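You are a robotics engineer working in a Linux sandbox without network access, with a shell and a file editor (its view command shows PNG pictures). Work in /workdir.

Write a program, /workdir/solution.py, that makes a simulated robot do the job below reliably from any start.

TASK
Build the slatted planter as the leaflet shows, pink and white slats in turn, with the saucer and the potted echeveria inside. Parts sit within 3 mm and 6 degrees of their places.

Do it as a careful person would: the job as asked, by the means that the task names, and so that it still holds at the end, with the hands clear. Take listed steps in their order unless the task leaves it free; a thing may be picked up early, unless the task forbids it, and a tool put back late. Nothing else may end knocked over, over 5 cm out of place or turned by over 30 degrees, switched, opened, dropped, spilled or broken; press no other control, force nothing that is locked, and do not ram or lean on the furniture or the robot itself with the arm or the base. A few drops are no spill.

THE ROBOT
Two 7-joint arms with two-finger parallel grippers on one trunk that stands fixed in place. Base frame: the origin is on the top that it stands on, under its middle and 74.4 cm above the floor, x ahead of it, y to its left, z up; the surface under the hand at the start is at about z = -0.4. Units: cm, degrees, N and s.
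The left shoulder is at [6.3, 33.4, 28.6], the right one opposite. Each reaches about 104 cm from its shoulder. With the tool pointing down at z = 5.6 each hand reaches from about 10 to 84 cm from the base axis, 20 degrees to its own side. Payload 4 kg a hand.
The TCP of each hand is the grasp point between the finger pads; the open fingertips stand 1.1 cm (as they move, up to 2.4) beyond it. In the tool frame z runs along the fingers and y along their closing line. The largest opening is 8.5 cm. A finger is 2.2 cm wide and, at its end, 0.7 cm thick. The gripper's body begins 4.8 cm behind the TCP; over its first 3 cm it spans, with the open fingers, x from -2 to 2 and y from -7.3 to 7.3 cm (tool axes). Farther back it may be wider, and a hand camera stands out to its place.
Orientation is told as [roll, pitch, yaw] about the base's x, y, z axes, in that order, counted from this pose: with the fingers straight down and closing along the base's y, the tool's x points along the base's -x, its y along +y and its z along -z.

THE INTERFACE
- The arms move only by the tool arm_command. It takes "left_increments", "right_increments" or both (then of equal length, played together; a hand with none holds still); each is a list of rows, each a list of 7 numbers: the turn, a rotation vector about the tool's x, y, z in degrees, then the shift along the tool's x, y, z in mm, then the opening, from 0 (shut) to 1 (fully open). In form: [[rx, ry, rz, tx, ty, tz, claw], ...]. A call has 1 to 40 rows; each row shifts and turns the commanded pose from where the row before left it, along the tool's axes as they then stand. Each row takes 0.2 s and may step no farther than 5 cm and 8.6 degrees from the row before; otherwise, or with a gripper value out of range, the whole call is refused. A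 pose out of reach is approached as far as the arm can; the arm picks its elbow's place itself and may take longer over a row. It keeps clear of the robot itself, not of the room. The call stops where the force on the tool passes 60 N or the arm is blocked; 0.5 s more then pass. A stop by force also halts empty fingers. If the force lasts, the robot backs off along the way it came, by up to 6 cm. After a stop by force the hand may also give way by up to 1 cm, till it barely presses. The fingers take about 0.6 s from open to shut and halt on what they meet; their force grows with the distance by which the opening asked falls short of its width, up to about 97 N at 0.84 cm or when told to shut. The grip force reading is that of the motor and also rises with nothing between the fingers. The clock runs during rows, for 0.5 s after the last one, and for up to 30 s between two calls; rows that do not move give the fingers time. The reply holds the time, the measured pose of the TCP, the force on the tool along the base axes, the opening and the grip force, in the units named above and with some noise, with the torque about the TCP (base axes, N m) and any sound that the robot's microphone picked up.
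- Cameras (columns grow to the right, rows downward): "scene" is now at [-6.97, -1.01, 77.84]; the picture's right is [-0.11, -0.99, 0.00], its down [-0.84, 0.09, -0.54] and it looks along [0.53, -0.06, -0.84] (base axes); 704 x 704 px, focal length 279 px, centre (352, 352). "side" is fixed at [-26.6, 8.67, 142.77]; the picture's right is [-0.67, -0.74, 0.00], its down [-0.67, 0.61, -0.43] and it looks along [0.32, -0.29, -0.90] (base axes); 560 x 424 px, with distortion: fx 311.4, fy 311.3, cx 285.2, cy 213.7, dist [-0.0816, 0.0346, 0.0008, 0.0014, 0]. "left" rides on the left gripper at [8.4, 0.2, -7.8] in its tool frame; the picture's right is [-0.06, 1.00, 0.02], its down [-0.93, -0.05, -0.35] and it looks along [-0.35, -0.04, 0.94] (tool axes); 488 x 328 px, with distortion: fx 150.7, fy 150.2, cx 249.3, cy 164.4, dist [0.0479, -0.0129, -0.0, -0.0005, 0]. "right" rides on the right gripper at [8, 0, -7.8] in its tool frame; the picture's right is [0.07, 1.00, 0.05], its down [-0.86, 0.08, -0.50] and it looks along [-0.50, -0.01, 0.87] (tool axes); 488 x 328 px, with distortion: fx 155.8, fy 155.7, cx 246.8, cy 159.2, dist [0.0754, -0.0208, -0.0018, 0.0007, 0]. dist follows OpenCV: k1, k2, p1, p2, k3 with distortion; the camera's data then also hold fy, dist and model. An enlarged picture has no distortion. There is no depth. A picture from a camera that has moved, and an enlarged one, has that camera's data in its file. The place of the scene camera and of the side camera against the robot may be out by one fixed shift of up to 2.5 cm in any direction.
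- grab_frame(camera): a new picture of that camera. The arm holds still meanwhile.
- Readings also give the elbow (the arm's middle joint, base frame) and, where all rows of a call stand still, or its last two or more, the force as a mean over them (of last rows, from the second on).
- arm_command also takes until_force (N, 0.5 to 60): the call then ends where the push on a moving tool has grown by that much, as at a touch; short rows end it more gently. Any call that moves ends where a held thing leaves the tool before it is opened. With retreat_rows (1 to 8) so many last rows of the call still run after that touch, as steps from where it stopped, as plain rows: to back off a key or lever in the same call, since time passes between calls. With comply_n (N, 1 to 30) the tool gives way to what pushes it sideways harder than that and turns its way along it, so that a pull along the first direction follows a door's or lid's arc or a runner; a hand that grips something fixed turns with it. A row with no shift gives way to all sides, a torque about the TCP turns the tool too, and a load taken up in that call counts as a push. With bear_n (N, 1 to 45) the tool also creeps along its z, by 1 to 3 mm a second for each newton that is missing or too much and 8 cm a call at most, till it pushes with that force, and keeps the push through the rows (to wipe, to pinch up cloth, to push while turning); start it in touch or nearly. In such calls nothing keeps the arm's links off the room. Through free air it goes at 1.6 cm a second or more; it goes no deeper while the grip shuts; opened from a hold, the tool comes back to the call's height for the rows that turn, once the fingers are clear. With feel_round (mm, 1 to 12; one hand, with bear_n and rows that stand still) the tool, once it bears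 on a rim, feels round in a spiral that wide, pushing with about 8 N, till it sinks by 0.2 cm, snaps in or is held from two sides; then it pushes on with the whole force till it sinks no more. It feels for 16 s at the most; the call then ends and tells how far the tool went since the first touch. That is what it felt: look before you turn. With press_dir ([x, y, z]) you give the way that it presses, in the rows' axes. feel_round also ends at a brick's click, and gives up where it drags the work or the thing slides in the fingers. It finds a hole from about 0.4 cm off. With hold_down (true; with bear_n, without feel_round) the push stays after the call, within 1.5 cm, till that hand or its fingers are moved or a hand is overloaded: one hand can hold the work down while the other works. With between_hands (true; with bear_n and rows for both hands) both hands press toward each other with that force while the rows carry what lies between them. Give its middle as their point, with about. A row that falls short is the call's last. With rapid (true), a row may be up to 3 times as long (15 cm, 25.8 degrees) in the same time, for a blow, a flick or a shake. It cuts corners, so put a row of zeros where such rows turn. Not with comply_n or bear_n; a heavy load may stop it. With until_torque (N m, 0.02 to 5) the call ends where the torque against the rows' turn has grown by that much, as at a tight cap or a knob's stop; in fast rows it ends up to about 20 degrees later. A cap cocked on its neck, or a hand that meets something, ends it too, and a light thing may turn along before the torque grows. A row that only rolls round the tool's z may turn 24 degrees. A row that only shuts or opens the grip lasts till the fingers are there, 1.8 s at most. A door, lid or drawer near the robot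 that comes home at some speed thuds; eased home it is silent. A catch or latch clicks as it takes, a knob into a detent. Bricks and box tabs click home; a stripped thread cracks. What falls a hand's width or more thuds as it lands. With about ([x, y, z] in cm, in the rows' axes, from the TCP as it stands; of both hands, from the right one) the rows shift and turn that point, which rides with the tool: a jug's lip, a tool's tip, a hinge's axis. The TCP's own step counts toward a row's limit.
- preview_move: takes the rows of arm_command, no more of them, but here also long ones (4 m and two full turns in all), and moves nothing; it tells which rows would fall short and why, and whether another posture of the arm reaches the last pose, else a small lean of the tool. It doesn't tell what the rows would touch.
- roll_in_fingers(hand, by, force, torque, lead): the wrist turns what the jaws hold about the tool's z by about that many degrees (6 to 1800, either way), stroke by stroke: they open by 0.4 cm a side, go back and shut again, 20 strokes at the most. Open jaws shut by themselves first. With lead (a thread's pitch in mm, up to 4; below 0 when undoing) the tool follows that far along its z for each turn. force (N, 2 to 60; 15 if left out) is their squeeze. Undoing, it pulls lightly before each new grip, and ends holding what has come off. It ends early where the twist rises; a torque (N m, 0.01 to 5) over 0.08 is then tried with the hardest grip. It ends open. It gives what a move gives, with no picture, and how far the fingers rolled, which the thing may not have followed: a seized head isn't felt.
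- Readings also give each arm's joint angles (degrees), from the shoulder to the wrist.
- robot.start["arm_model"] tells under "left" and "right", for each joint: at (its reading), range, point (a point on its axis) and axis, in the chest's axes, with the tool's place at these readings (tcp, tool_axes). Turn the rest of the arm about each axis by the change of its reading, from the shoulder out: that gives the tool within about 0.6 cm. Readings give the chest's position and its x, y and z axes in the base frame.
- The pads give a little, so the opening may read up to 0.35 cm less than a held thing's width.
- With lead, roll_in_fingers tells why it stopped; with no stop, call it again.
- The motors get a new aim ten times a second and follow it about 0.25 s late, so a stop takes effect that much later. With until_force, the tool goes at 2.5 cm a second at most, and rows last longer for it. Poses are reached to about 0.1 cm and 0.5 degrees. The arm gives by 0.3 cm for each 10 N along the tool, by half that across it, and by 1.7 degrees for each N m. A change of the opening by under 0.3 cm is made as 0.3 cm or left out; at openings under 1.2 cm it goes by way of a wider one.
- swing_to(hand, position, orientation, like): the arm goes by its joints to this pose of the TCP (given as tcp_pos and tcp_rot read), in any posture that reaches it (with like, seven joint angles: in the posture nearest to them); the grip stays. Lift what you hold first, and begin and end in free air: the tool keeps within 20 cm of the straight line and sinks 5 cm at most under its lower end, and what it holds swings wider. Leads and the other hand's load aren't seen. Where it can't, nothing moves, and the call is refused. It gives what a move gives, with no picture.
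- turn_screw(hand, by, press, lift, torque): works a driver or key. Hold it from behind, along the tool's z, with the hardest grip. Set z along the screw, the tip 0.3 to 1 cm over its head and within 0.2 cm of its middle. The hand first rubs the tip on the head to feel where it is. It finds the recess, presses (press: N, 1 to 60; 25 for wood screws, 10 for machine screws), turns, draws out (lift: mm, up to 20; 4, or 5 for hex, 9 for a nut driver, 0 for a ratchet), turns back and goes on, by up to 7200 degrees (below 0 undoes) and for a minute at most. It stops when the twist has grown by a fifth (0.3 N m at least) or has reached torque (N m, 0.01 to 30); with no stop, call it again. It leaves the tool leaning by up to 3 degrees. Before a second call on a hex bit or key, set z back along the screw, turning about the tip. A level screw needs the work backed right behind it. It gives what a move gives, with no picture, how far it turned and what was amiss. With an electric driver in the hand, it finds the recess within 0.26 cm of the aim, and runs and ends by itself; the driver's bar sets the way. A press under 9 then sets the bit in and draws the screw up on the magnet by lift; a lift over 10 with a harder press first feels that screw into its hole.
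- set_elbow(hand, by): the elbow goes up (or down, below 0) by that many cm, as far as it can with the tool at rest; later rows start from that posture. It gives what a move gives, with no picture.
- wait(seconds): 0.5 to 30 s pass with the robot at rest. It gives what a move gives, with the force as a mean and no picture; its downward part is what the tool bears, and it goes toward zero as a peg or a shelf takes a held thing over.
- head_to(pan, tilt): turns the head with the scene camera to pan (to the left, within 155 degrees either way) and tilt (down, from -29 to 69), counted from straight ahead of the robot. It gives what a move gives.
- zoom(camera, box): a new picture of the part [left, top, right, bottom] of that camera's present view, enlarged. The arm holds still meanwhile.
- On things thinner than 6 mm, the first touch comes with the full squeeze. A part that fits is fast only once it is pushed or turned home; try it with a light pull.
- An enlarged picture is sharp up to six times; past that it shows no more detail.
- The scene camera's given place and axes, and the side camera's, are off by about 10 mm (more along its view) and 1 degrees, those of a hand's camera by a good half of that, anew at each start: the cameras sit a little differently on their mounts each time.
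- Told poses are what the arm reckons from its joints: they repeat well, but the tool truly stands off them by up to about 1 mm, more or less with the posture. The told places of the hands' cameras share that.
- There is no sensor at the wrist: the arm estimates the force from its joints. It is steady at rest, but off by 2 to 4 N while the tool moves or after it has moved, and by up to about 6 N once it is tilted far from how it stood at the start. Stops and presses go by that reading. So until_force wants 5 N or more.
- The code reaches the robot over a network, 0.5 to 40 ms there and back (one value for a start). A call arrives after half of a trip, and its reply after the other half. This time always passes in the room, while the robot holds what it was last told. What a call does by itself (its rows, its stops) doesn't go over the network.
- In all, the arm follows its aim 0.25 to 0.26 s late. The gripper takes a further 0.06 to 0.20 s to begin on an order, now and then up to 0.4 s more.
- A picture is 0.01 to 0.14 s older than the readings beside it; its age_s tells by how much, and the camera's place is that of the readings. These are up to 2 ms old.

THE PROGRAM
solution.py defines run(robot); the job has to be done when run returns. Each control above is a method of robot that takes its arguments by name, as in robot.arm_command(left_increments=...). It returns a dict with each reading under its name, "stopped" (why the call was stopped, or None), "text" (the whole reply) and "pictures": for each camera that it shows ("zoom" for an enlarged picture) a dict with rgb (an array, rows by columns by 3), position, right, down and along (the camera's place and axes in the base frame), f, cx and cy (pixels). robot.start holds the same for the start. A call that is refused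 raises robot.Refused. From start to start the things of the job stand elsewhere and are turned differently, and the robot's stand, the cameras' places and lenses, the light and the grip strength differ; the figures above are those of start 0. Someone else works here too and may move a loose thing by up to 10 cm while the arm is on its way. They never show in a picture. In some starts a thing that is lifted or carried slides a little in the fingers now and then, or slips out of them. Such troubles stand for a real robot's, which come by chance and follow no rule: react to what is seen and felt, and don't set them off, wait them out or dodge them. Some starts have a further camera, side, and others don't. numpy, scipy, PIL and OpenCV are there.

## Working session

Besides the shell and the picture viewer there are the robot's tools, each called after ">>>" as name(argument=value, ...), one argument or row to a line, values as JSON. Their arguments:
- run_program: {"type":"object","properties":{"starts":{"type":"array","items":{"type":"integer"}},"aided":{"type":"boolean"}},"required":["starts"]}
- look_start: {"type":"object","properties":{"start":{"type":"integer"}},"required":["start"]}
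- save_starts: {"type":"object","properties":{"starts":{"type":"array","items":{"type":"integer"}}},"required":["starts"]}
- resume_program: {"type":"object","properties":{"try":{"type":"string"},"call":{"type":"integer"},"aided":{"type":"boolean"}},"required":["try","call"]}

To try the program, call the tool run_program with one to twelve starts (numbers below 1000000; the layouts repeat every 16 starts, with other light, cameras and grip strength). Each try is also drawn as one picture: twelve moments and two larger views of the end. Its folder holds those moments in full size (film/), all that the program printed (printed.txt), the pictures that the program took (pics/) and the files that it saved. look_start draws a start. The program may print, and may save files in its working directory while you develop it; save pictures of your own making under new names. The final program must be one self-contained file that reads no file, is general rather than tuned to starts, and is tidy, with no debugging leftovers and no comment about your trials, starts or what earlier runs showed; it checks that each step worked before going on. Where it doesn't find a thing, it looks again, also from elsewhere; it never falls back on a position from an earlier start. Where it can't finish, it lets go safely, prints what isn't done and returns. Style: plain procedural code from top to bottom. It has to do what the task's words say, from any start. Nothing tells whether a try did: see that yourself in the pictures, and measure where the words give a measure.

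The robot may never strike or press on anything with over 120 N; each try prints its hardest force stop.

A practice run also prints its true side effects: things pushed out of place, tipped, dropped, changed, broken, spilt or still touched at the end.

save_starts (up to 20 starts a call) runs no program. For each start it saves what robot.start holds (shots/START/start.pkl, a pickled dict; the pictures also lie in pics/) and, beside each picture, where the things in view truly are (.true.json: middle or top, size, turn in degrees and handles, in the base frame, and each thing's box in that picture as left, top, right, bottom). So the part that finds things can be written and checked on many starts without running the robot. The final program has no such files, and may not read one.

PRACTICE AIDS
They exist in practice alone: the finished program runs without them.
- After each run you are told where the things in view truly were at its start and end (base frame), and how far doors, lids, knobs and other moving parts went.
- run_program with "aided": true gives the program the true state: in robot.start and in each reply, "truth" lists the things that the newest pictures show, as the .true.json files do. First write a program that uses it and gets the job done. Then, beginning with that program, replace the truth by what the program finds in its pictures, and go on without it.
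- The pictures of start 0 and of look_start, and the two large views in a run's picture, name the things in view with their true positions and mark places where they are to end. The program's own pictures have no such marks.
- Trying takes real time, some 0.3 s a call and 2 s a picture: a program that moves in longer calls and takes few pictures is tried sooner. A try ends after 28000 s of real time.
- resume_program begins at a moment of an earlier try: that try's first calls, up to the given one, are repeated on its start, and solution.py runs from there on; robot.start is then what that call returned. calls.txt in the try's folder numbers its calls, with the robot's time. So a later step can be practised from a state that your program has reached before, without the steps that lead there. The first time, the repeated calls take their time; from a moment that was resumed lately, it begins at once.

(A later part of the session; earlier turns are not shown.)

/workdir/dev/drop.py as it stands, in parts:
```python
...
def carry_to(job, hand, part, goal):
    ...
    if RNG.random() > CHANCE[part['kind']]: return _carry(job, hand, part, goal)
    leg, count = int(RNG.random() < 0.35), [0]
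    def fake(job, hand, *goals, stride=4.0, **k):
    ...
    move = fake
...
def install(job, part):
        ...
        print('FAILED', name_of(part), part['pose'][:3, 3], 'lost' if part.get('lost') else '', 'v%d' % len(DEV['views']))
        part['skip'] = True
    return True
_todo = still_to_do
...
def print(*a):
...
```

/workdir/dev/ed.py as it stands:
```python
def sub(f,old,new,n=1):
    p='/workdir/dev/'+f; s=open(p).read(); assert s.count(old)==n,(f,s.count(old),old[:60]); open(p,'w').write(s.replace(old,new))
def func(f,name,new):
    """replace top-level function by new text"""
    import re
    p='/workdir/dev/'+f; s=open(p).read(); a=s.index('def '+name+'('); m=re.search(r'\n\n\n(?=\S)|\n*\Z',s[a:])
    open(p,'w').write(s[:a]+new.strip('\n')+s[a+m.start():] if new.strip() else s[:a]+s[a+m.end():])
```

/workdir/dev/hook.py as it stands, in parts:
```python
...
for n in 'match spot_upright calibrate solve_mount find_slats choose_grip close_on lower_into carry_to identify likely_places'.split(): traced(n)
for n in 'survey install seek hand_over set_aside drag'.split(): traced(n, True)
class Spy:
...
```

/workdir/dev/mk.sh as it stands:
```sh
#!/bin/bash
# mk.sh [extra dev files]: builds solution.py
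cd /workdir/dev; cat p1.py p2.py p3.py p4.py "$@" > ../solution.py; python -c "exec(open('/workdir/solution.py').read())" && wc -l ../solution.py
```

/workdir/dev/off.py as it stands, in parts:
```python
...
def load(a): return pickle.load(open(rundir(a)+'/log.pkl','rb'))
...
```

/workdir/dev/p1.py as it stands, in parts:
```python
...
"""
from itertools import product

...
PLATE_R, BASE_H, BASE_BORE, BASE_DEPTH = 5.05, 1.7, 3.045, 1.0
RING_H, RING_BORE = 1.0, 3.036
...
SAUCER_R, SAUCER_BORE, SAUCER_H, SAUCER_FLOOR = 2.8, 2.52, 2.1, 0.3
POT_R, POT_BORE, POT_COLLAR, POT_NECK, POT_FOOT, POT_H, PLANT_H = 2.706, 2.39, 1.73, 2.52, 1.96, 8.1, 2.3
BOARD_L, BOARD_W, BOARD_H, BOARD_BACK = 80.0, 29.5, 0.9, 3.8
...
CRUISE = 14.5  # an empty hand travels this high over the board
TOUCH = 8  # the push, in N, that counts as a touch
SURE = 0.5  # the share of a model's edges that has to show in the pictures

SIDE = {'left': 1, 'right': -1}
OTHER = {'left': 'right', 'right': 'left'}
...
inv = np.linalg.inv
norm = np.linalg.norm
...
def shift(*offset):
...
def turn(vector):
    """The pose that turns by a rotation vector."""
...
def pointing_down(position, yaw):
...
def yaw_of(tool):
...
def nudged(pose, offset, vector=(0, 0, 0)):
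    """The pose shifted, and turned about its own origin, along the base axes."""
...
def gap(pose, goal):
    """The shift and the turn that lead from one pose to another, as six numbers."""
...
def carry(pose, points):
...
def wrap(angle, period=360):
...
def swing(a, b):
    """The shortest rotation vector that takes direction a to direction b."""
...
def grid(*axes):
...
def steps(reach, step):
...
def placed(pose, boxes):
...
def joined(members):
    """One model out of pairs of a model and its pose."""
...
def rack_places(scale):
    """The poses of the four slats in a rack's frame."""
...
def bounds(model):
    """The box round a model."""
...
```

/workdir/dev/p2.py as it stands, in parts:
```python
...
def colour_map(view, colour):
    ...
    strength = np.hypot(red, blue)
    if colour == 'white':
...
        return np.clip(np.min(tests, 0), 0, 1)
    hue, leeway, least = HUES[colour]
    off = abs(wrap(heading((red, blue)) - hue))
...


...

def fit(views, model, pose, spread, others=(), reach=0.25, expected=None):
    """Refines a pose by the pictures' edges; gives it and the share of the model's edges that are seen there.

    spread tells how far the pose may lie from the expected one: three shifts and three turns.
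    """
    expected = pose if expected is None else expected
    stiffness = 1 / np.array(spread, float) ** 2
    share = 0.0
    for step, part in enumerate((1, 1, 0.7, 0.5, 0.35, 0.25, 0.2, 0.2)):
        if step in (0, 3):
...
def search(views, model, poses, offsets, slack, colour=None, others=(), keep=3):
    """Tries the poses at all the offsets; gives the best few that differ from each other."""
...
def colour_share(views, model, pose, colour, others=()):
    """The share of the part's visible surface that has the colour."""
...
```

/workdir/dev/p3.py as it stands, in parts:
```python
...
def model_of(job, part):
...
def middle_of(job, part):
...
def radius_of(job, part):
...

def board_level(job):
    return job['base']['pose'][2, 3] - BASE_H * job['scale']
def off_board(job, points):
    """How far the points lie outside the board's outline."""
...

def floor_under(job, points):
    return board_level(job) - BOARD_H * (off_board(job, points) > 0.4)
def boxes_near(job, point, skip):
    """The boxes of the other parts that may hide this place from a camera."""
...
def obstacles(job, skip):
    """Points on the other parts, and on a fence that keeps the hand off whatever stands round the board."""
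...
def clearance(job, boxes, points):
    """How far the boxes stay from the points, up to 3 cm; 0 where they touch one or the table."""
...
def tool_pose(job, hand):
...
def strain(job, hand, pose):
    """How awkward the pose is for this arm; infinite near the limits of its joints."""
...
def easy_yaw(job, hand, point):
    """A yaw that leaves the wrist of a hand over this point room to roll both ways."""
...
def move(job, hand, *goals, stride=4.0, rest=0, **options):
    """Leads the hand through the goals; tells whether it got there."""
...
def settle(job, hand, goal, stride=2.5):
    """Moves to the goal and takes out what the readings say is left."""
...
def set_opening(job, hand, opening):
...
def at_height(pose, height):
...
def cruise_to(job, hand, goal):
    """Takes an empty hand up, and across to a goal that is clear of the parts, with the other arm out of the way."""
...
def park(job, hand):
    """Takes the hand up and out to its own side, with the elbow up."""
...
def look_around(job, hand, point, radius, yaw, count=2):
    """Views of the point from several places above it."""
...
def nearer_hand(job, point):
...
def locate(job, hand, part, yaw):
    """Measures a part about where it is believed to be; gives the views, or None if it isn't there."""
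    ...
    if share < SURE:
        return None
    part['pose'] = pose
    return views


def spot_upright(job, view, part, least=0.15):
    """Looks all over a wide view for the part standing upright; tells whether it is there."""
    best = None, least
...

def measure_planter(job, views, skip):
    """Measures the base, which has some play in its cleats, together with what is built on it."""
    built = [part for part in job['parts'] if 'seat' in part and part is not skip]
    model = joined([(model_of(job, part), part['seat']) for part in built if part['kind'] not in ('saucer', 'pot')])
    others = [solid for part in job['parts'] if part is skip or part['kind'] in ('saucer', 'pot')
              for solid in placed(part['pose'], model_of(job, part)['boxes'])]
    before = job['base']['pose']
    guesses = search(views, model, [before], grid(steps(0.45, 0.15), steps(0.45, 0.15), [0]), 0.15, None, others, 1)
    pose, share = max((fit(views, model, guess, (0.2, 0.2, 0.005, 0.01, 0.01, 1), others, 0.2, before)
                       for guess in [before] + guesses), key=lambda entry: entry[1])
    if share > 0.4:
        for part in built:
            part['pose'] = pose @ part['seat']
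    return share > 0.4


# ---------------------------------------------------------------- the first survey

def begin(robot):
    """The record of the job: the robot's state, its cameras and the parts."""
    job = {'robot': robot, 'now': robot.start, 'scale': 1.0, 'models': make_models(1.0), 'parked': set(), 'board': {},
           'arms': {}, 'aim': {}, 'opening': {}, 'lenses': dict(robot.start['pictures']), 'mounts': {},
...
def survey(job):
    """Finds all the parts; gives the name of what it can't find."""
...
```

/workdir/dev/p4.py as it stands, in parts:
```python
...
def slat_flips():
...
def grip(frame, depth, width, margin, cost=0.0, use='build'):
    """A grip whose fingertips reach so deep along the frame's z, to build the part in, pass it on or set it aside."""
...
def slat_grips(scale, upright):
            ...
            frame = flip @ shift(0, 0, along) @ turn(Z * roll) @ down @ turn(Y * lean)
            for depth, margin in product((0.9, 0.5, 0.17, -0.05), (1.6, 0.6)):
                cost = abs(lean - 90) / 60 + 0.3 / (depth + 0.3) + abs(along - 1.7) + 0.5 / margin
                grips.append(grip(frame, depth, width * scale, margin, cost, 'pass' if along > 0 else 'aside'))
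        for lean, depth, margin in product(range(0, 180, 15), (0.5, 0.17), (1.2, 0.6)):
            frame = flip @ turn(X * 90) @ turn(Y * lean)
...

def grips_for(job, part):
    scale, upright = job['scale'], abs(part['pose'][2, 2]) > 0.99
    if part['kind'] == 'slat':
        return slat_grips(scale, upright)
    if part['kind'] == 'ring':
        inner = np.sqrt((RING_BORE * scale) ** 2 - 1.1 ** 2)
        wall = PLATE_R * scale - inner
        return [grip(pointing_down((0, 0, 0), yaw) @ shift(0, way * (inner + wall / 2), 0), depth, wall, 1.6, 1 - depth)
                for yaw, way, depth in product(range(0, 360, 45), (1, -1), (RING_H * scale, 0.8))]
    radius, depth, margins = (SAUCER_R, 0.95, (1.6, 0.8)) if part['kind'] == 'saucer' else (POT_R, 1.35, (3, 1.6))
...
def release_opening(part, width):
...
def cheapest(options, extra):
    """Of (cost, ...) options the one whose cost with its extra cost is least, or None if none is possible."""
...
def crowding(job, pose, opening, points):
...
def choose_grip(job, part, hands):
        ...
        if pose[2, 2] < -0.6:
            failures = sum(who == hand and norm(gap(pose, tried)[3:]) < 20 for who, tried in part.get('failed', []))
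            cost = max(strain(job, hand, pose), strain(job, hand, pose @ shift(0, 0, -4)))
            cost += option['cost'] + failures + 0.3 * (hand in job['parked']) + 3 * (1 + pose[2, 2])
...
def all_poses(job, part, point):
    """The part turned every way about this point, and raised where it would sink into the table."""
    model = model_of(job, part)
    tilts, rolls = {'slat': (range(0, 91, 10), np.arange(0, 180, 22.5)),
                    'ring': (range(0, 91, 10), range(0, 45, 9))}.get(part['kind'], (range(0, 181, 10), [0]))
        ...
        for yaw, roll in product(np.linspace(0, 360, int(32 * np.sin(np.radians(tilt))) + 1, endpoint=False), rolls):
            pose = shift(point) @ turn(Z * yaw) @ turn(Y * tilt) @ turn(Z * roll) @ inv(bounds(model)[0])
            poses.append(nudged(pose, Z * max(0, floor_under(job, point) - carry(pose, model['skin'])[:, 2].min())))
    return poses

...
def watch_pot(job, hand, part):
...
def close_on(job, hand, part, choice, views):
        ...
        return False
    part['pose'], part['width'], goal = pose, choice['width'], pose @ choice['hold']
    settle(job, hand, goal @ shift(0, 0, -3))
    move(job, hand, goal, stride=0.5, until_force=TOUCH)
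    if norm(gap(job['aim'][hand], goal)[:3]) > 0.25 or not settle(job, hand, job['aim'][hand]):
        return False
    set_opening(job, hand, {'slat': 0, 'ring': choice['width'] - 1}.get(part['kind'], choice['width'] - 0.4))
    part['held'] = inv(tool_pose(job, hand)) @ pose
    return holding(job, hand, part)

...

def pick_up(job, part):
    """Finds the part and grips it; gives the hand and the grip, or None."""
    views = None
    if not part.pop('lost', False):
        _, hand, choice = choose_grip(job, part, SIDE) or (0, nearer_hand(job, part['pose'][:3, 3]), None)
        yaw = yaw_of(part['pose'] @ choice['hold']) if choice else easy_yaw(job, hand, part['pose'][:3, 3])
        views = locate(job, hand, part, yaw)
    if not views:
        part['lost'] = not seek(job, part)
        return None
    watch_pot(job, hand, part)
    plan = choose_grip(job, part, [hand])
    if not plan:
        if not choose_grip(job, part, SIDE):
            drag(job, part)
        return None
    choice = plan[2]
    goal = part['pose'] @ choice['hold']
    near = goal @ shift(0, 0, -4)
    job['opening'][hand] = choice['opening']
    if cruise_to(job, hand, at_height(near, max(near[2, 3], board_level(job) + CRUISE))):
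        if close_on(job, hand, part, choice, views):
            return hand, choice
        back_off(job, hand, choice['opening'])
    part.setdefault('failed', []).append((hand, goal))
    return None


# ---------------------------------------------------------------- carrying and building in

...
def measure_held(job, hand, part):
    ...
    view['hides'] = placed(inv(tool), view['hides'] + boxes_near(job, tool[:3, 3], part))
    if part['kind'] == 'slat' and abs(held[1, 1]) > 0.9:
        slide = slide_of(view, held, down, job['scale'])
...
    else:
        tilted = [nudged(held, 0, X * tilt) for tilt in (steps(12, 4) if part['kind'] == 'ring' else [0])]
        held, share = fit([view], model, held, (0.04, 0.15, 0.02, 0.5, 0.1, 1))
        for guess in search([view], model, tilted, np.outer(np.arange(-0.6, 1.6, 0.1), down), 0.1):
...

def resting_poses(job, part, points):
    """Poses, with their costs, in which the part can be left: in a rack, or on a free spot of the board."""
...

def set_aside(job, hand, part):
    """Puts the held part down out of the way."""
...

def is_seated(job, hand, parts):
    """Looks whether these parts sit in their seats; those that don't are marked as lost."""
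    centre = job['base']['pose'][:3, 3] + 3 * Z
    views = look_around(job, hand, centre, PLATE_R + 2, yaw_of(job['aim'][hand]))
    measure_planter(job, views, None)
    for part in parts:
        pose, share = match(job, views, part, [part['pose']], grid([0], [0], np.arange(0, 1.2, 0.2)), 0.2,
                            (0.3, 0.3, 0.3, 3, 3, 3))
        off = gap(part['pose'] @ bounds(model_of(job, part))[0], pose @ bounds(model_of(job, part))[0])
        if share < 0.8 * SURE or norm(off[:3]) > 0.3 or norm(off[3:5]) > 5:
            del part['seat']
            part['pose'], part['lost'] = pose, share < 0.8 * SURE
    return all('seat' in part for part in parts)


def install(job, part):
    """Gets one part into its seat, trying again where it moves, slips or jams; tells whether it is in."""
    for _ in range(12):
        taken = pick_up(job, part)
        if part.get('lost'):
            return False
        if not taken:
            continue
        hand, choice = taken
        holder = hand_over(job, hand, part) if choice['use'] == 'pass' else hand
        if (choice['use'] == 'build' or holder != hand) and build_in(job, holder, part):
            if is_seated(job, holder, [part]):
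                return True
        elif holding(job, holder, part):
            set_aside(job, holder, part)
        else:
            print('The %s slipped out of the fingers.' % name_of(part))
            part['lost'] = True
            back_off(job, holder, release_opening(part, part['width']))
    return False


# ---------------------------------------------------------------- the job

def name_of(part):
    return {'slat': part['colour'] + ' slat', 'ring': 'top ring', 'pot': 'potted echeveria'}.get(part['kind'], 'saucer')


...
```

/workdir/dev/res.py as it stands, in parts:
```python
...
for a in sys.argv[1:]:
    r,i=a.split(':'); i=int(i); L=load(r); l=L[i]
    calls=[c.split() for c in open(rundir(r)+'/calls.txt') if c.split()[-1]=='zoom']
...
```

View /tmp/m.png

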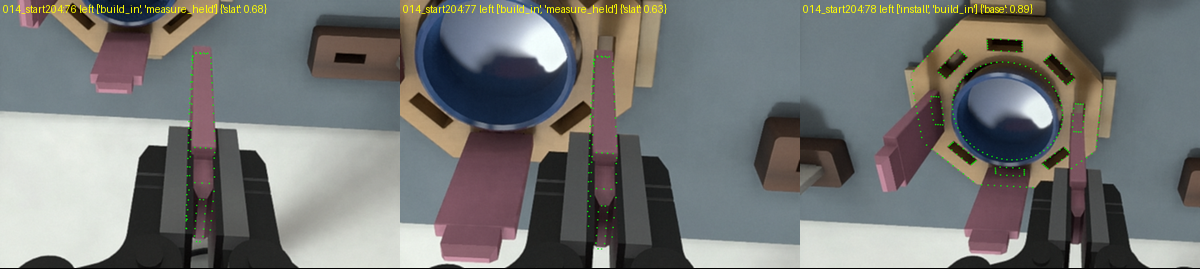

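```bash
cd /workdir/dev && python - <<'E'
from ed import *
sub('p2.py',"""    if colour == 'white':
        tests = (red - blue - 0.05) / 0.06, (0.32 - strength) / 0.08, (shade.mean(-1) + 0.8) / 0.2
        return np.clip(np.min(tests, 0), 0, 1)
""","""    if colour == 'white':  # it is warmer than the board, but less so where it is very bright
        light = shade.mean(-1)
        warmth = red - blue + 0.3 * np.maximum(light - 0.25, 0)
        return np.clip(np.min([(warmth - 0.05) / 0.06, (0.32 - strength) / 0.08, (light + 0.8) / 0.2], 0), 0, 1)
""")
func('p3.py','match','''
def above_floor(job, part, pose):
    """The pose, raised where the part would sink into the board or the table."""
    points = carry(pose, model_of(job, part)['skin'])
    return nudged(pose, Z * max(0, (floor_under(job, points, -0.4) - points[:, 2]).max()))


def match(job, views, part, poses, offsets, slack, spread, keep=3):
    """The pose near the given ones that fits the views best, and the share of the part's edges seen there."""
    model, others = model_of(job, part), boxes_near(job, poses[0][:3, 3], part)
    twins = [other['pose'] for other in job['parts'] if other is not part and other['kind'] == part['kind']]
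    best = poses[0], 0.0
    for pose in search(views, model, poses, offsets, slack, part['colour'], others, keep):
        pose, share = fit(views, model, pose, spread, others, 1.3 * slack)
        if part['colour'] and colour_share(views, model, pose, part['colour'], others) < 0.35:
            share *= 0.6
        if share > best[1] and all(norm(gap(pose, twin)[:3]) > 0.5 for twin in twins):
            best = pose, share
    return best
''')
func('p3.py','floor_under','''
def floor_under(job, points, margin=0.4):
    return board_level(job) - BOARD_H * (off_board(job, points) > margin)
''')
sub('p3.py',"""        return None
    part['pose'] = pose
    return views""","""        return None
    part['pose'] = above_floor(job, part, pose)
    return views""")
sub('p1.py',"SURE = 0.5 ","SURE = 0.45 ")
func('p3.py','measure_planter','''
def measure_planter(job, views, skip):
    """Measures the base with what is built on it: it has some play in its cleats, and the whole board can shift."""
    built = [part for part in job['parts'] if 'seat' in part and part is not skip]
    model = joined([(model_of(job, part), part['seat']) for part in built if part['kind'] not in ('saucer', 'pot')])
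    others = [solid for part in job['parts'] if part is skip or part['kind'] in ('saucer', 'pot')
              for solid in placed(part['pose'], model_of(job, part)['boxes'])]
    before, spread = job['base']['pose'], (0.2, 0.2, 0.005, 0.01, 0.01, 1)
    fits = [fit(views, model, before, spread, others, 0.2)]
    for reach, step, yaws in ((0.45, 0.15, [0]), (3, 0.2, steps(9, 3))):
        guesses = search(views, model, [before @ turn(Z * yaw) for yaw in yaws],
                         grid(steps(reach, step), steps(reach, step), [0]), step, None, others, 2)
        fits += [fit(views, model, guess, spread, others, 0.2) for guess in guesses]
        pose, share = max(fits, key=lambda entry: entry[1])
        if share > 0.6:
            break
    if share > SURE:
        for part in job['parts'] if norm(gap(before, pose)[:3]) > 0.6 else built:
            part['pose'] = pose @ inv(before) @ part['pose']
    return share > SURE
''')
sub('p2.py',"others=(), reach=0.25, expected=None):","others=(), reach=0.25):")
sub('p2.py',"""    spread tells how far the pose may lie from the expected one: three shifts and three turns.
    \"\"\"
    expected = pose if expected is None else expected
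    stiffness = 1 / np.array(spread, float) ** 2
    share = 0.0
""","""    spread tells how far the true pose may lie from the given one: three shifts and three turns.
    \"\"\"
    expected, stiffness, share = pose, 1 / np.array(spread, float) ** 2, 0.0
""")
sub('p4.py',"""            pose = shift(point) @ turn(Z * yaw) @ turn(Y * tilt) @ turn(Z * roll) @ inv(bounds(model)[0])
            poses.append(nudged(pose, Z * max(0, floor_under(job, point) - carry(pose, model['skin'])[:, 2].min())))
""","""            pose = shift(point) @ turn(Z * yaw) @ turn(Y * tilt) @ turn(Z * roll) @ inv(middle)
            poses.append(above_floor(job, part, pose))
""")
sub('p4.py','''    """The part turned every way about this point, and raised where it would sink into the table."""
    model = model_of(job, part)
''','''    """The part turned every way about this point."""
    middle = bounds(model_of(job, part))[0]
''')
sub('p4.py',"""            part['pose'] = pose
            return True
    return False


def seek""","""            part['pose'] = above_floor(job, part, pose)
            return True
    return False


def seek""")
sub('p4.py',"product((0.9, 0.5, 0.17, -0.05), (1.6, 0.6))","product((0.9, 0.5, 0.1, -0.08), (1.6, 0.6))")
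sub('p4.py',"(0.5, 0.17), (1.2, 0.6))","(0.5, 0.12), (1.2, 0.6))")
func('p4.py','grips_for','''
def ring_grips(scale, upright):
    inner = np.sqrt((RING_BORE * scale) ** 2 - 1.1 ** 2)
    wall = PLATE_R * scale - inner
    grips = [grip(pointing_down((0, 0, 0), yaw) @ shift(0, way * (inner + wall / 2), 0), depth, wall, 1.6, 1 - depth)
             for yaw, way, depth in product(range(0, 360, 45), (1, -1), (RING_H * scale, 0.8))]
    for yaw, roll, lean in [] if upright else product(range(0, 360, 45), (90, -90), steps(30, 15)):
        frame = turn(Z * yaw) @ shift(PLATE_R * scale, 0, -RING_H * scale / 2) @ turn(Y * -90) @ turn(Z * roll)
        grips.append(grip(frame @ turn(Y * lean), 1.7, RING_H * scale, 1.6, abs(lean) / 30, 'pass'))
    return grips


def grips_for(job, part):
    scale = job['scale']
    if part['kind'] in ('slat', 'ring'):
        return (slat_grips if part['kind'] == 'slat' else ring_grips)(scale, is_upright(part))
    radius, depth, margins = (SAUCER_R, 0.95, (1.6, 0.8)) if part['kind'] == 'saucer' else (POT_R, 1.35, (3, 1.6))
    frames = [(turn(Y * 180), 0, 'build')]
    if part['kind'] == 'saucer':
        frames.append((shift(0, 0, -SAUCER_H * scale), 0, 'pass'))
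    elif not is_upright(part):  # a slanted grip can stand a lying pot up; with a square one it can at least be turned
        frames += [(shift(0, 0, -POT_COLLAR / 2) @ turn(Y * (180 - lean)), abs(lean - 45) / 10, 'aside')
                   for lean in (35, 45, 55, 85, -85)]
    return [grip(turn(Z * yaw) @ frame, depth * scale, 2 * radius * scale, margin, cost + 0.5 / margin, use)
            for yaw, margin, (frame, cost, use) in product(range(0, 360, 15), margins, frames)]
''')
sub('p3.py','''def board_level(job):''','''def is_upright(part):
    return abs(part['pose'][2, 2]) > 0.99


def board_level(job):''')
sub('p4.py',"""            failures = sum(who == hand and norm(gap(pose, tried)[3:]) < 20 for who, tried in part.get('failed', []))
""","""            failures = sum(2 + (who == hand and pose[:3, 0] @ tried[:3, 0] > 0.9) for who, tried in part.get('failed', [])
                           if norm(gap(pose, tried)[:3]) < 0.8 and abs(pose[:3, 1] @ tried[:3, 1]) > 0.9)
""")
sub('p4.py',"""    part['pose'], part['width'], goal = pose, choice['width'], pose @ choice['hold']
    settle(job, hand, goal @ shift(0, 0, -3))
    move(job, hand, goal, stride=0.5, until_force=TOUCH)
    if norm(gap(job['aim'][hand], goal)[:3]) > 0.25 or not settle(job, hand, job['aim'][hand]):
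        return False
    set_opening(job, hand, {'slat': 0, 'ring': choice['width'] - 1}.get(part['kind'], choice['width'] - 0.4))
    part['held'] = inv(tool_pose(job, hand)) @ pose
""","""    part['pose'], part['width'] = above_floor(job, part, pose), choice['width']
    goal = part['pose'] @ choice['hold']
    settle(job, hand, goal @ shift(0, 0, -3))
    if move(job, hand, goal, stride=0.5, until_force=TOUCH):
        settle(job, hand, goal)
    else:
        move(job, hand, job['aim'][hand] @ shift(0, 0, -0.12))
    if norm(gap(tool_pose(job, hand), goal)[:3]) > 0.3:
        return False
    set_opening(job, hand, {'slat': 0, 'ring': choice['width'] - 1}.get(part['kind'], choice['width'] - 0.4))
    part['held'] = inv(tool_pose(job, hand)) @ part['pose']
""")
func('p4.py','drag','')
func('p4.py','pick_up','''
def pick_up(job, part):
    """Finds the part and grips it; gives the hand and the grip, or None."""
    for _ in range(6):
        if part.pop('lost', False) and not seek(job, part):
            part['lost'] = True
            break
        _, hand, choice = choose_grip(job, part, SIDE) or (0, nearer_hand(job, part['pose'][:3, 3]), None)
        yaw = yaw_of(part['pose'] @ choice['hold']) if choice else easy_yaw(job, hand, part['pose'][:3, 3])
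        views = locate(job, hand, part, yaw)
        if not views:
            part['lost'] = True
            continue
        watch_pot(job, hand, part)
        _, _, choice = choose_grip(job, part, [hand]) or (0, hand, None)
        if not choice:
            if choose_grip(job, part, [OTHER[hand]]):
                continue
            break
        goal = part['pose'] @ choice['hold']
        near = goal @ shift(0, 0, -4)
        job['opening'][hand] = choice['opening']
        if cruise_to(job, hand, at_height(near, max(near[2, 3], board_level(job) + CRUISE))):
            if close_on(job, hand, part, choice, views):
                return hand, choice
            back_off(job, hand, choice['opening'])
        part.setdefault('failed', []).append((hand, goal))
    return None
''')
func('p4.py','resting_poses','''
def resting_poses(job, part, points, avoid):
    """Poses, with their costs, in which the part can be left: in a rack, or on a free spot of the board."""
    model, here, poses = model_of(job, part), middle_of(job, part), []
    if part['kind'] == 'slat':
        slots = [rack['pose'] @ place for rack in job['parts'] if rack['kind'] == 'rack'
                 for place in rack_places(job['scale'])]
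        slots = [slot for slot in slots if clearance(job, placed(nudged(slot, 1.5 * Z), model['boxes']), points)]
        poses = [(max(0, 14 - norm(slot[:2, 3] - avoid[:2])) - 3, slot @ flip) for slot in slots for flip in slat_flips()]
    spots = np.r_[here[:2], board_level(job)] + grid(steps(30, 1.5), steps(45, 1.5), [0])
    spots = spots[off_board(job, spots) < -5]
    costs = norm(spots - here, axis=1) / 30 + np.maximum(0, 18 - norm((spots - avoid)[:, :2], axis=1)) / 2
    costs += np.maximum(0, 4.5 + radius_of(job, part) - cKDTree(points[:, :2]).query(spots[:, :2])[0])
    ups = [(0, up) for up in ((X, -X, Y, -Y) if part['kind'] == 'slat' else [Z])] + [(6, part['pose'][2, :3])]
    for index, (extra, up), yaw in product(np.argsort(costs)[:60:6], ups, steps(180, 30)):
        pose = nudged(nudged(part['pose'], 0, swing(part['pose'][:3, :3] @ up, Z)), 0, Z * yaw)
        outside = carry(pose, model['skin'])
        pose = nudged(pose, spots[index] - (*outside[:, :2].mean(0), outside[:, 2].min()))
        poses.append((costs[index] + extra + pose[0, 2] * (part['kind'] == 'pot'), pose))
    return poses
''')
func('p4.py','set_aside','''
def set_aside(job, hand, part, avoid=np.zeros(3)):
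    """Puts the held part down out of the way, and away from the place to avoid."""
    points, opening = obstacles(job, part), release_opening(part, part['width'])
    goals = [(cost, pose, pose @ inv(part['held'])) for cost, pose in resting_poses(job, part, points, avoid)]
    options = [(cost + strain(job, hand, goal) + 9 * short, pose, nudged(goal, Z * short))
               for (cost, pose, goal), short in product(goals, (0.2, 1.5)) if goal[2, 2] < -0.2]
    plan = cheapest(options, lambda pose, goal: crowding(job, goal, opening, points))
    if plan and carry_to(job, hand, part, nudged(plan[2], 3 * Z)) and measure_held(job, hand, part):
        goal = plan[1] @ inv(part['held'])
        settle(job, hand, nudged(goal, 3.5 * Z))
        move(job, hand, nudged(goal, -0.4 * Z), stride=0.3, until_force=TOUCH)
    part['pose'] = tool_pose(job, hand) @ part['held']
    back_off(job, hand, opening)


def make_room(job, part):
    """Sets aside a neighbour that keeps the hand from gripping the part; tells whether it did."""
    here = middle_of(job, part)
    movable = [other for other in job['parts'] if other is not part and other['kind'] != 'rack'
               and ('seat' not in other or (other['kind'] == 'slat' and part['kind'] != 'pot'))]
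    movable = sorted(movable, key=lambda other: norm(middle_of(job, other) - here))[:7]
    groups = [*combinations(movable, 1), *combinations(movable[:5], 2), *(movable[:count] for count in range(3, 8))]
    for group in groups:
        rest = [other for other in job['parts'] if not any(other is member for member in group)]
        if choose_grip({**job, 'parts': rest}, part, SIDE):
            for other in group:
                taken = choose_grip(job, other, SIDE) and pick_up(job, other)
                if taken:
                    other.pop('seat', None)
                    set_aside(job, taken[0], other, here)
                    return True
    return False
''')
sub('p1.py',"from itertools import product","from itertools import combinations, product")
sub('p4.py',"""    if part['kind'] == 'slat' and abs(held[1, 1]) > 0.9:
        slide = slide_of(view, held, down, job['scale'])
        held, _ = fit([view], model, nudged(held, down * slide * (abs(slide) > 0.21)), (0.002, 0.15, 0.002, 0.5, 0.01, 0.5))
    else:
        tilted = [nudged(held, 0, X * tilt) for tilt in (steps(12, 4) if part['kind'] == 'ring' else [0])]
""","""    if part['kind'] == 'slat':
        slide = slide_of(view, held, down, job['scale']) if abs(held[1, 1]) > 0.9 and is_upright(part) else 0
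        held = nudged(held, down * slide * (abs(slide) > 0.21))
        held, _ = fit([view], model, held, (0.002, 0.15, 0.002, 0.5, 0.01, 0.5))
    else:
        tilted = [nudged(held, 0, (X if part['kind'] == 'ring' else Y) * tilt) for tilt in steps(12, 4)]
""")
func('p4.py','is_seated','''
def is_seated(job, hand, parts):
    """Looks whether these parts sit in their seats, if need be from a second side; the others lose their seats."""
    centre, doubtful = job['base']['pose'][:3, 3] + 3 * Z, [(part, None, 0) for part in parts]
    yaw, easy = yaw_of(job['aim'][hand]), easy_yaw(job, hand, centre)
    for yaw in (yaw, yaw + np.copysign(80, wrap(easy - yaw))):
        views = look_around(job, hand, centre, PLATE_R + 2, yaw)
        measure_planter(job, views, None)
        parts, doubtful = [entry[0] for entry in doubtful], []
        for part in parts:
            middle = bounds(model_of(job, part))[0]
            pose, share = match(job, views, part, [part['pose']], np.outer(np.arange(0, 1.2, 0.2), Z), 0.2,
                                (0.3, 0.3, 0.3, 3, 3, 3))
            off = gap(part['pose'] @ middle, pose @ middle)
            if share < SURE or norm(off[:3]) > 0.3 or norm(off[3:5]) > 5:
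                doubtful.append((part, pose, share))
        if not doubtful:
            break
    for part, pose, share in doubtful:
        del part['seat']
        part['pose'], part['lost'] = pose, share < SURE
    return not doubtful
''')
func('p4.py','install','''
def install(job, part):
    """Gets one part into its seat, trying again where it moves, slips or jams; tells whether the job can go on."""
    below = [other for other in job['parts'] if other['kind'] == {'ring': 'slat', 'pot': 'ring'}.get(part['kind'])]
    for _ in range(10):
        hand = 'right' if 'left' in job['parked'] else 'left'
        if below and is_upright(part) and not part.get('lost') and not is_seated(job, hand, below):
            return True
        taken = pick_up(job, part)
        if not taken:
            if part.get('lost') or not make_room(job, part):
                return False
            continue
        hand, choice = taken
        holder = hand_over(job, hand, part) if choice['use'] == 'pass' else hand
        if (choice['use'] == 'build' or (holder != hand and not below)) and build_in(job, holder, part):
            if is_seated(job, holder, [part]):
                return True
        elif holding(job, holder, part):
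            set_aside(job, holder, part)
        else:
            print('The %s slipped out of the fingers.' % name_of(part))
            back_off(job, holder, release_opening(part, part['width']))
            if not seek(job, part):
                return False
    return False
''')
func('p4.py','run','''
def build(job):
    """Does the job as far as it goes; gives what is left to do."""
    missing = survey(job)
    if missing:
        return ['all parts (the %s could not be found)' % missing]
    for _ in range(25):
        if not still_to_do(job) or not install(job, still_to_do(job)[0]):
            break
    return [name_of(part) for part in still_to_do(job)]


def let_go(job, hand):
    """Where the fingers still hold something, feels down till it stands, and opens them."""
    if job['now'][hand + '_grip_width'] > max(0.3, job['opening'][hand] + 0.15):
        job['aim'][hand] = tool_pose(job, hand)
        move(job, hand, at_height(job['aim'][hand], board_level(job)), stride=0.5, until_force=TOUCH)
        back_off(job, hand, job['now'][hand + '_grip_width'] + 1.2)


def run(robot):
    job = begin(robot)
    try:
        left = build(job)
    except (robot.Refused, ValueError, IndexError) as trouble:
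        print('Stopped:', trouble)
        left = [name_of(part) for part in still_to_do(job)] or ['all parts']
    for hand in SIDE:
        let_go(job, hand)
        park(job, hand)
    print('Not done; still to be built in: %s.' % ', '.join(left) if left else 'The planter is built.')
''')
sub('hook.py',"set_aside drag'","set_aside make_room'")
E
grep -n "0.8 \* SURE" p*.py; python res.py 014_start207:109 014_start205:93 014_start206:167 014_start203:136 012_start30:-1 && ./mk.sh hook.py state.py
```

```text
p4.py:245:    if fit([view], model, pose, (0.05, 0.05, 0.05, 0.3, 0.3, 0.3), others, 0.1)[1] < 0.8 * SURE:
p4.py:478:    if share > 0.8 * SURE and close_on(job, taker, part, choice, views):
014_start207 call 411 611.4 611.4
014_start205 call 332 483.8 483.8
014_start206 call 656 929.5 929.4
014_start203 call 536 777.2 777.2Traceback (most recent call last):
  File "/workdir/dev/res.py", line 13, in <module>
    print(rundir(r).split('/')[-1],'call',calls[i-len(L)][0],calls[i-len(L)][1],l['t'])
                                          ~~~~~^^^^^^^^^^
IndexError: list index out of range
```

```bash
cd /workdir/dev && python - <<'E'
from ed import *
sub('p4.py',"if part.get('lost') or not make_room(job, part):","if part.get('lost') or choose_grip(job, part, SIDE) or not make_room(job, part):")
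sub('p4.py','''or None."""
    for _ in range(6):''','''or None."""
    for _ in range(9):''')
sub('res.py',"L=load(r); l=L[i]","L=load(r); i%=len(L); l=L[i]")
E
python res.py 014_start207:109 014_start205:93 014_start206:167 014_start203:136 012_start30:-1 && ./mk.sh hook.py state.py
```

```text
014_start207 call 411 611.4 611.4
014_start205 call 332 483.8 483.8
014_start206 call 656 929.5 929.4
014_start203 call 536 777.2 777.2
012_start30 call 430 530.9 530.9
1590 ../solution.py
```

>>> resume_program(
  try="014_start206",
  call=656,
  aided=true,
)

```text
start 206: the program ran to its end; ended at 1039 s after 86 calls; force stops 0; side effects: none; picture: runs/017_start206/film.png
truly, at the start (base frame, cm): pink slat middle [26.2, -19.4, 4.7], turned 83.0 degrees; white slat middle [31.0, 19.7, 4.7], turned 83.0 degrees; pink slat middle [31.5, 23.8, 4.7], turned 83.0 degrees; white slat middle [30.5, 15.6, 4.7], turned 83.0 degrees; pink slat middle [25.7, -23.6, 4.7], turned -97.0 degrees; white slat middle [32.0, 27.9, 4.7], turned 83.0 degrees; pink slat middle [26.7, -15.3, 4.7], turned 83.0 degrees; white slat middle [27.2, -11.2, 4.7], turned -97.0 degrees; top ring middle [44.4, 20.1, 2.2], turned 57.0 degrees; drip saucer middle [45.9, 2.7, 1.8], turned -127.0 degrees; potted echeveria middle [43.4, -28.3, 6.1], turned 137.0 degrees; planter leaflet middle [64.6, -0.5, 13.1], turned -97.0 degrees; planter base middle [33.7, 1.6, 1.6], turned -97.0 degrees; planter project board middle [37.7, 1.1, 1.0], turned -97.0 degrees
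truly, at the end (base frame, cm): pink slat middle [33.1, -2.3, 5.0], turned -8.0 degrees; white slat middle [31.2, 4.9, 5.0], turned -143.0 degrees; pink slat middle [34.2, 5.7, 5.0], turned 172.0 degrees; white slat middle [30.5, -0.7, 5.0], turned 127.0 degrees; pink slat middle [37.7, 1.2, 5.0], turned -98.0 degrees; white slat middle [36.9, 4.2, 5.0], turned 128.0 degrees; pink slat middle [29.6, 2.2, 5.0], turned 83.0 degrees; white slat middle [36.1, -1.5, 5.0], turned -143.0 degrees; top ring middle [33.6, 1.7, 8.0], turned -53.0 degrees; drip saucer middle [33.7, 1.6, 2.5], turned -135.0 degrees; potted echeveria middle [43.4, -28.3, 6.1], turned 137.0 degrees; yellow t-shirt middle [36.8, 57.3, 3.3], its own corners (two of the hem, then the upper outer ends) [[30.6, 55.5, 0.0], [36.2, 59.6, 0.0], [47.2, 54.9, 0.0], [38.8, 53.1, -0.1]], the middle of its top edge [38.1, 54.9, 7.5], 17% lying open; brush pot middle [64.4, 50.7, 4.6], turned -20.0 degrees
The planter is built.
```

>>> resume_program(
  try="014_start205",
  call=332,
  aided=true,
)

```text
start 205: the program ran to its end; ended at 701 s after 165 calls; force stops 0; side effects: none; picture: runs/018_start205/film.png
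truly, at the start (base frame, cm): pink slat middle [24.6, -11.2, 4.0], turned -99.0 degrees; white slat middle [29.2, 19.4, 4.0], turned 81.0 degrees; pink slat middle [29.8, 23.4, 4.0], turned 81.0 degrees; white slat middle [30.5, 27.5, 4.0], turned 81.0 degrees; pink slat middle [28.6, 15.3, 4.0], turned -99.0 degrees; white slat middle [24.0, -15.2, 4.0], turned 81.0 degrees; pink slat middle [23.4, -19.3, 4.0], turned 81.0 degrees; white slat middle [22.7, -23.3, 4.0], turned 81.0 degrees; top ring middle [43.1, 21.2, 1.5], turned 35.0 degrees; drip saucer middle [40.7, -3.0, 1.2], turned -163.0 degrees; potted echeveria middle [32.8, -23.6, 5.4], turned 118.0 degrees; planter leaflet middle [61.6, -2.6, 12.5], turned -99.0 degrees; planter project board middle [35.3, 0.8, 0.4], turned -99.0 degrees; planter base middle [31.4, 1.3, 1.0], turned -99.0 degrees; yellow t-shirt middle [36.2, 56.9, 2.7], its own corners (two of the hem, then the upper outer ends) [[29.9, 55.3, -0.7], [35.5, 59.3, -0.7], [46.5, 54.2, -0.6], [38.0, 52.6, -0.7]], the middle of its top edge [37.4, 54.5, 6.9], 17% lying open
truly, at the end (base frame, cm): pink slat middle [30.9, -2.7, 4.3], turned 171.0 degrees; white slat middle [29.2, 19.4, 4.0], turned 81.0 degrees; pink slat middle [35.5, 0.6, 4.3], turned 81.0 degrees; white slat middle [30.4, 27.5, 4.0], turned 81.0 degrees; pink slat middle [32.1, 5.2, 4.3], turned -9.0 degrees; white slat middle [23.9, -15.2, 4.0], turned 81.0 degrees; pink slat middle [27.6, 1.9, 4.3], turned 81.0 degrees; white slat middle [22.7, -23.3, 4.0], turned 81.0 degrees; top ring middle [46.0, 31.7, 0.6], turned 35.0 degrees; drip saucer middle [31.7, 1.3, 1.9], turned -110.0 degrees; potted echeveria middle [32.8, -23.6, 5.4], turned 118.0 degrees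; yellow t-shirt middle [36.2, 56.9, 2.7], its own corners (two of the hem, then the upper outer ends) [[29.9, 55.3, -0.7], [35.5, 59.3, -0.7], [46.5, 54.2, -0.6], [38.0, 52.6, -0.7]], the middle of its top edge [37.4, 54.5, 6.9], 17% lying open
The planter is built.
```

```bash
cd /workdir/dev && python sd.py 017; python sd.py 018; sed -i "s/int(RNG.random() < 0.35)/int(RNG.random() < 0.45)/" drop.py; python - <<'E'
from ed import *
sub('drop.py',"""        part['skip'] = True
    return True""","""        for p in job['parts']: p['skip'] = True
    return True""")
E
./mk.sh hook.py drop.py
```

```text
start206 v0 ring/wood chcac v17
1 of 1
start205 v1 slat/pink NmNcacasCchcjjj v40
1 of 1
1606 ../solution.py
```

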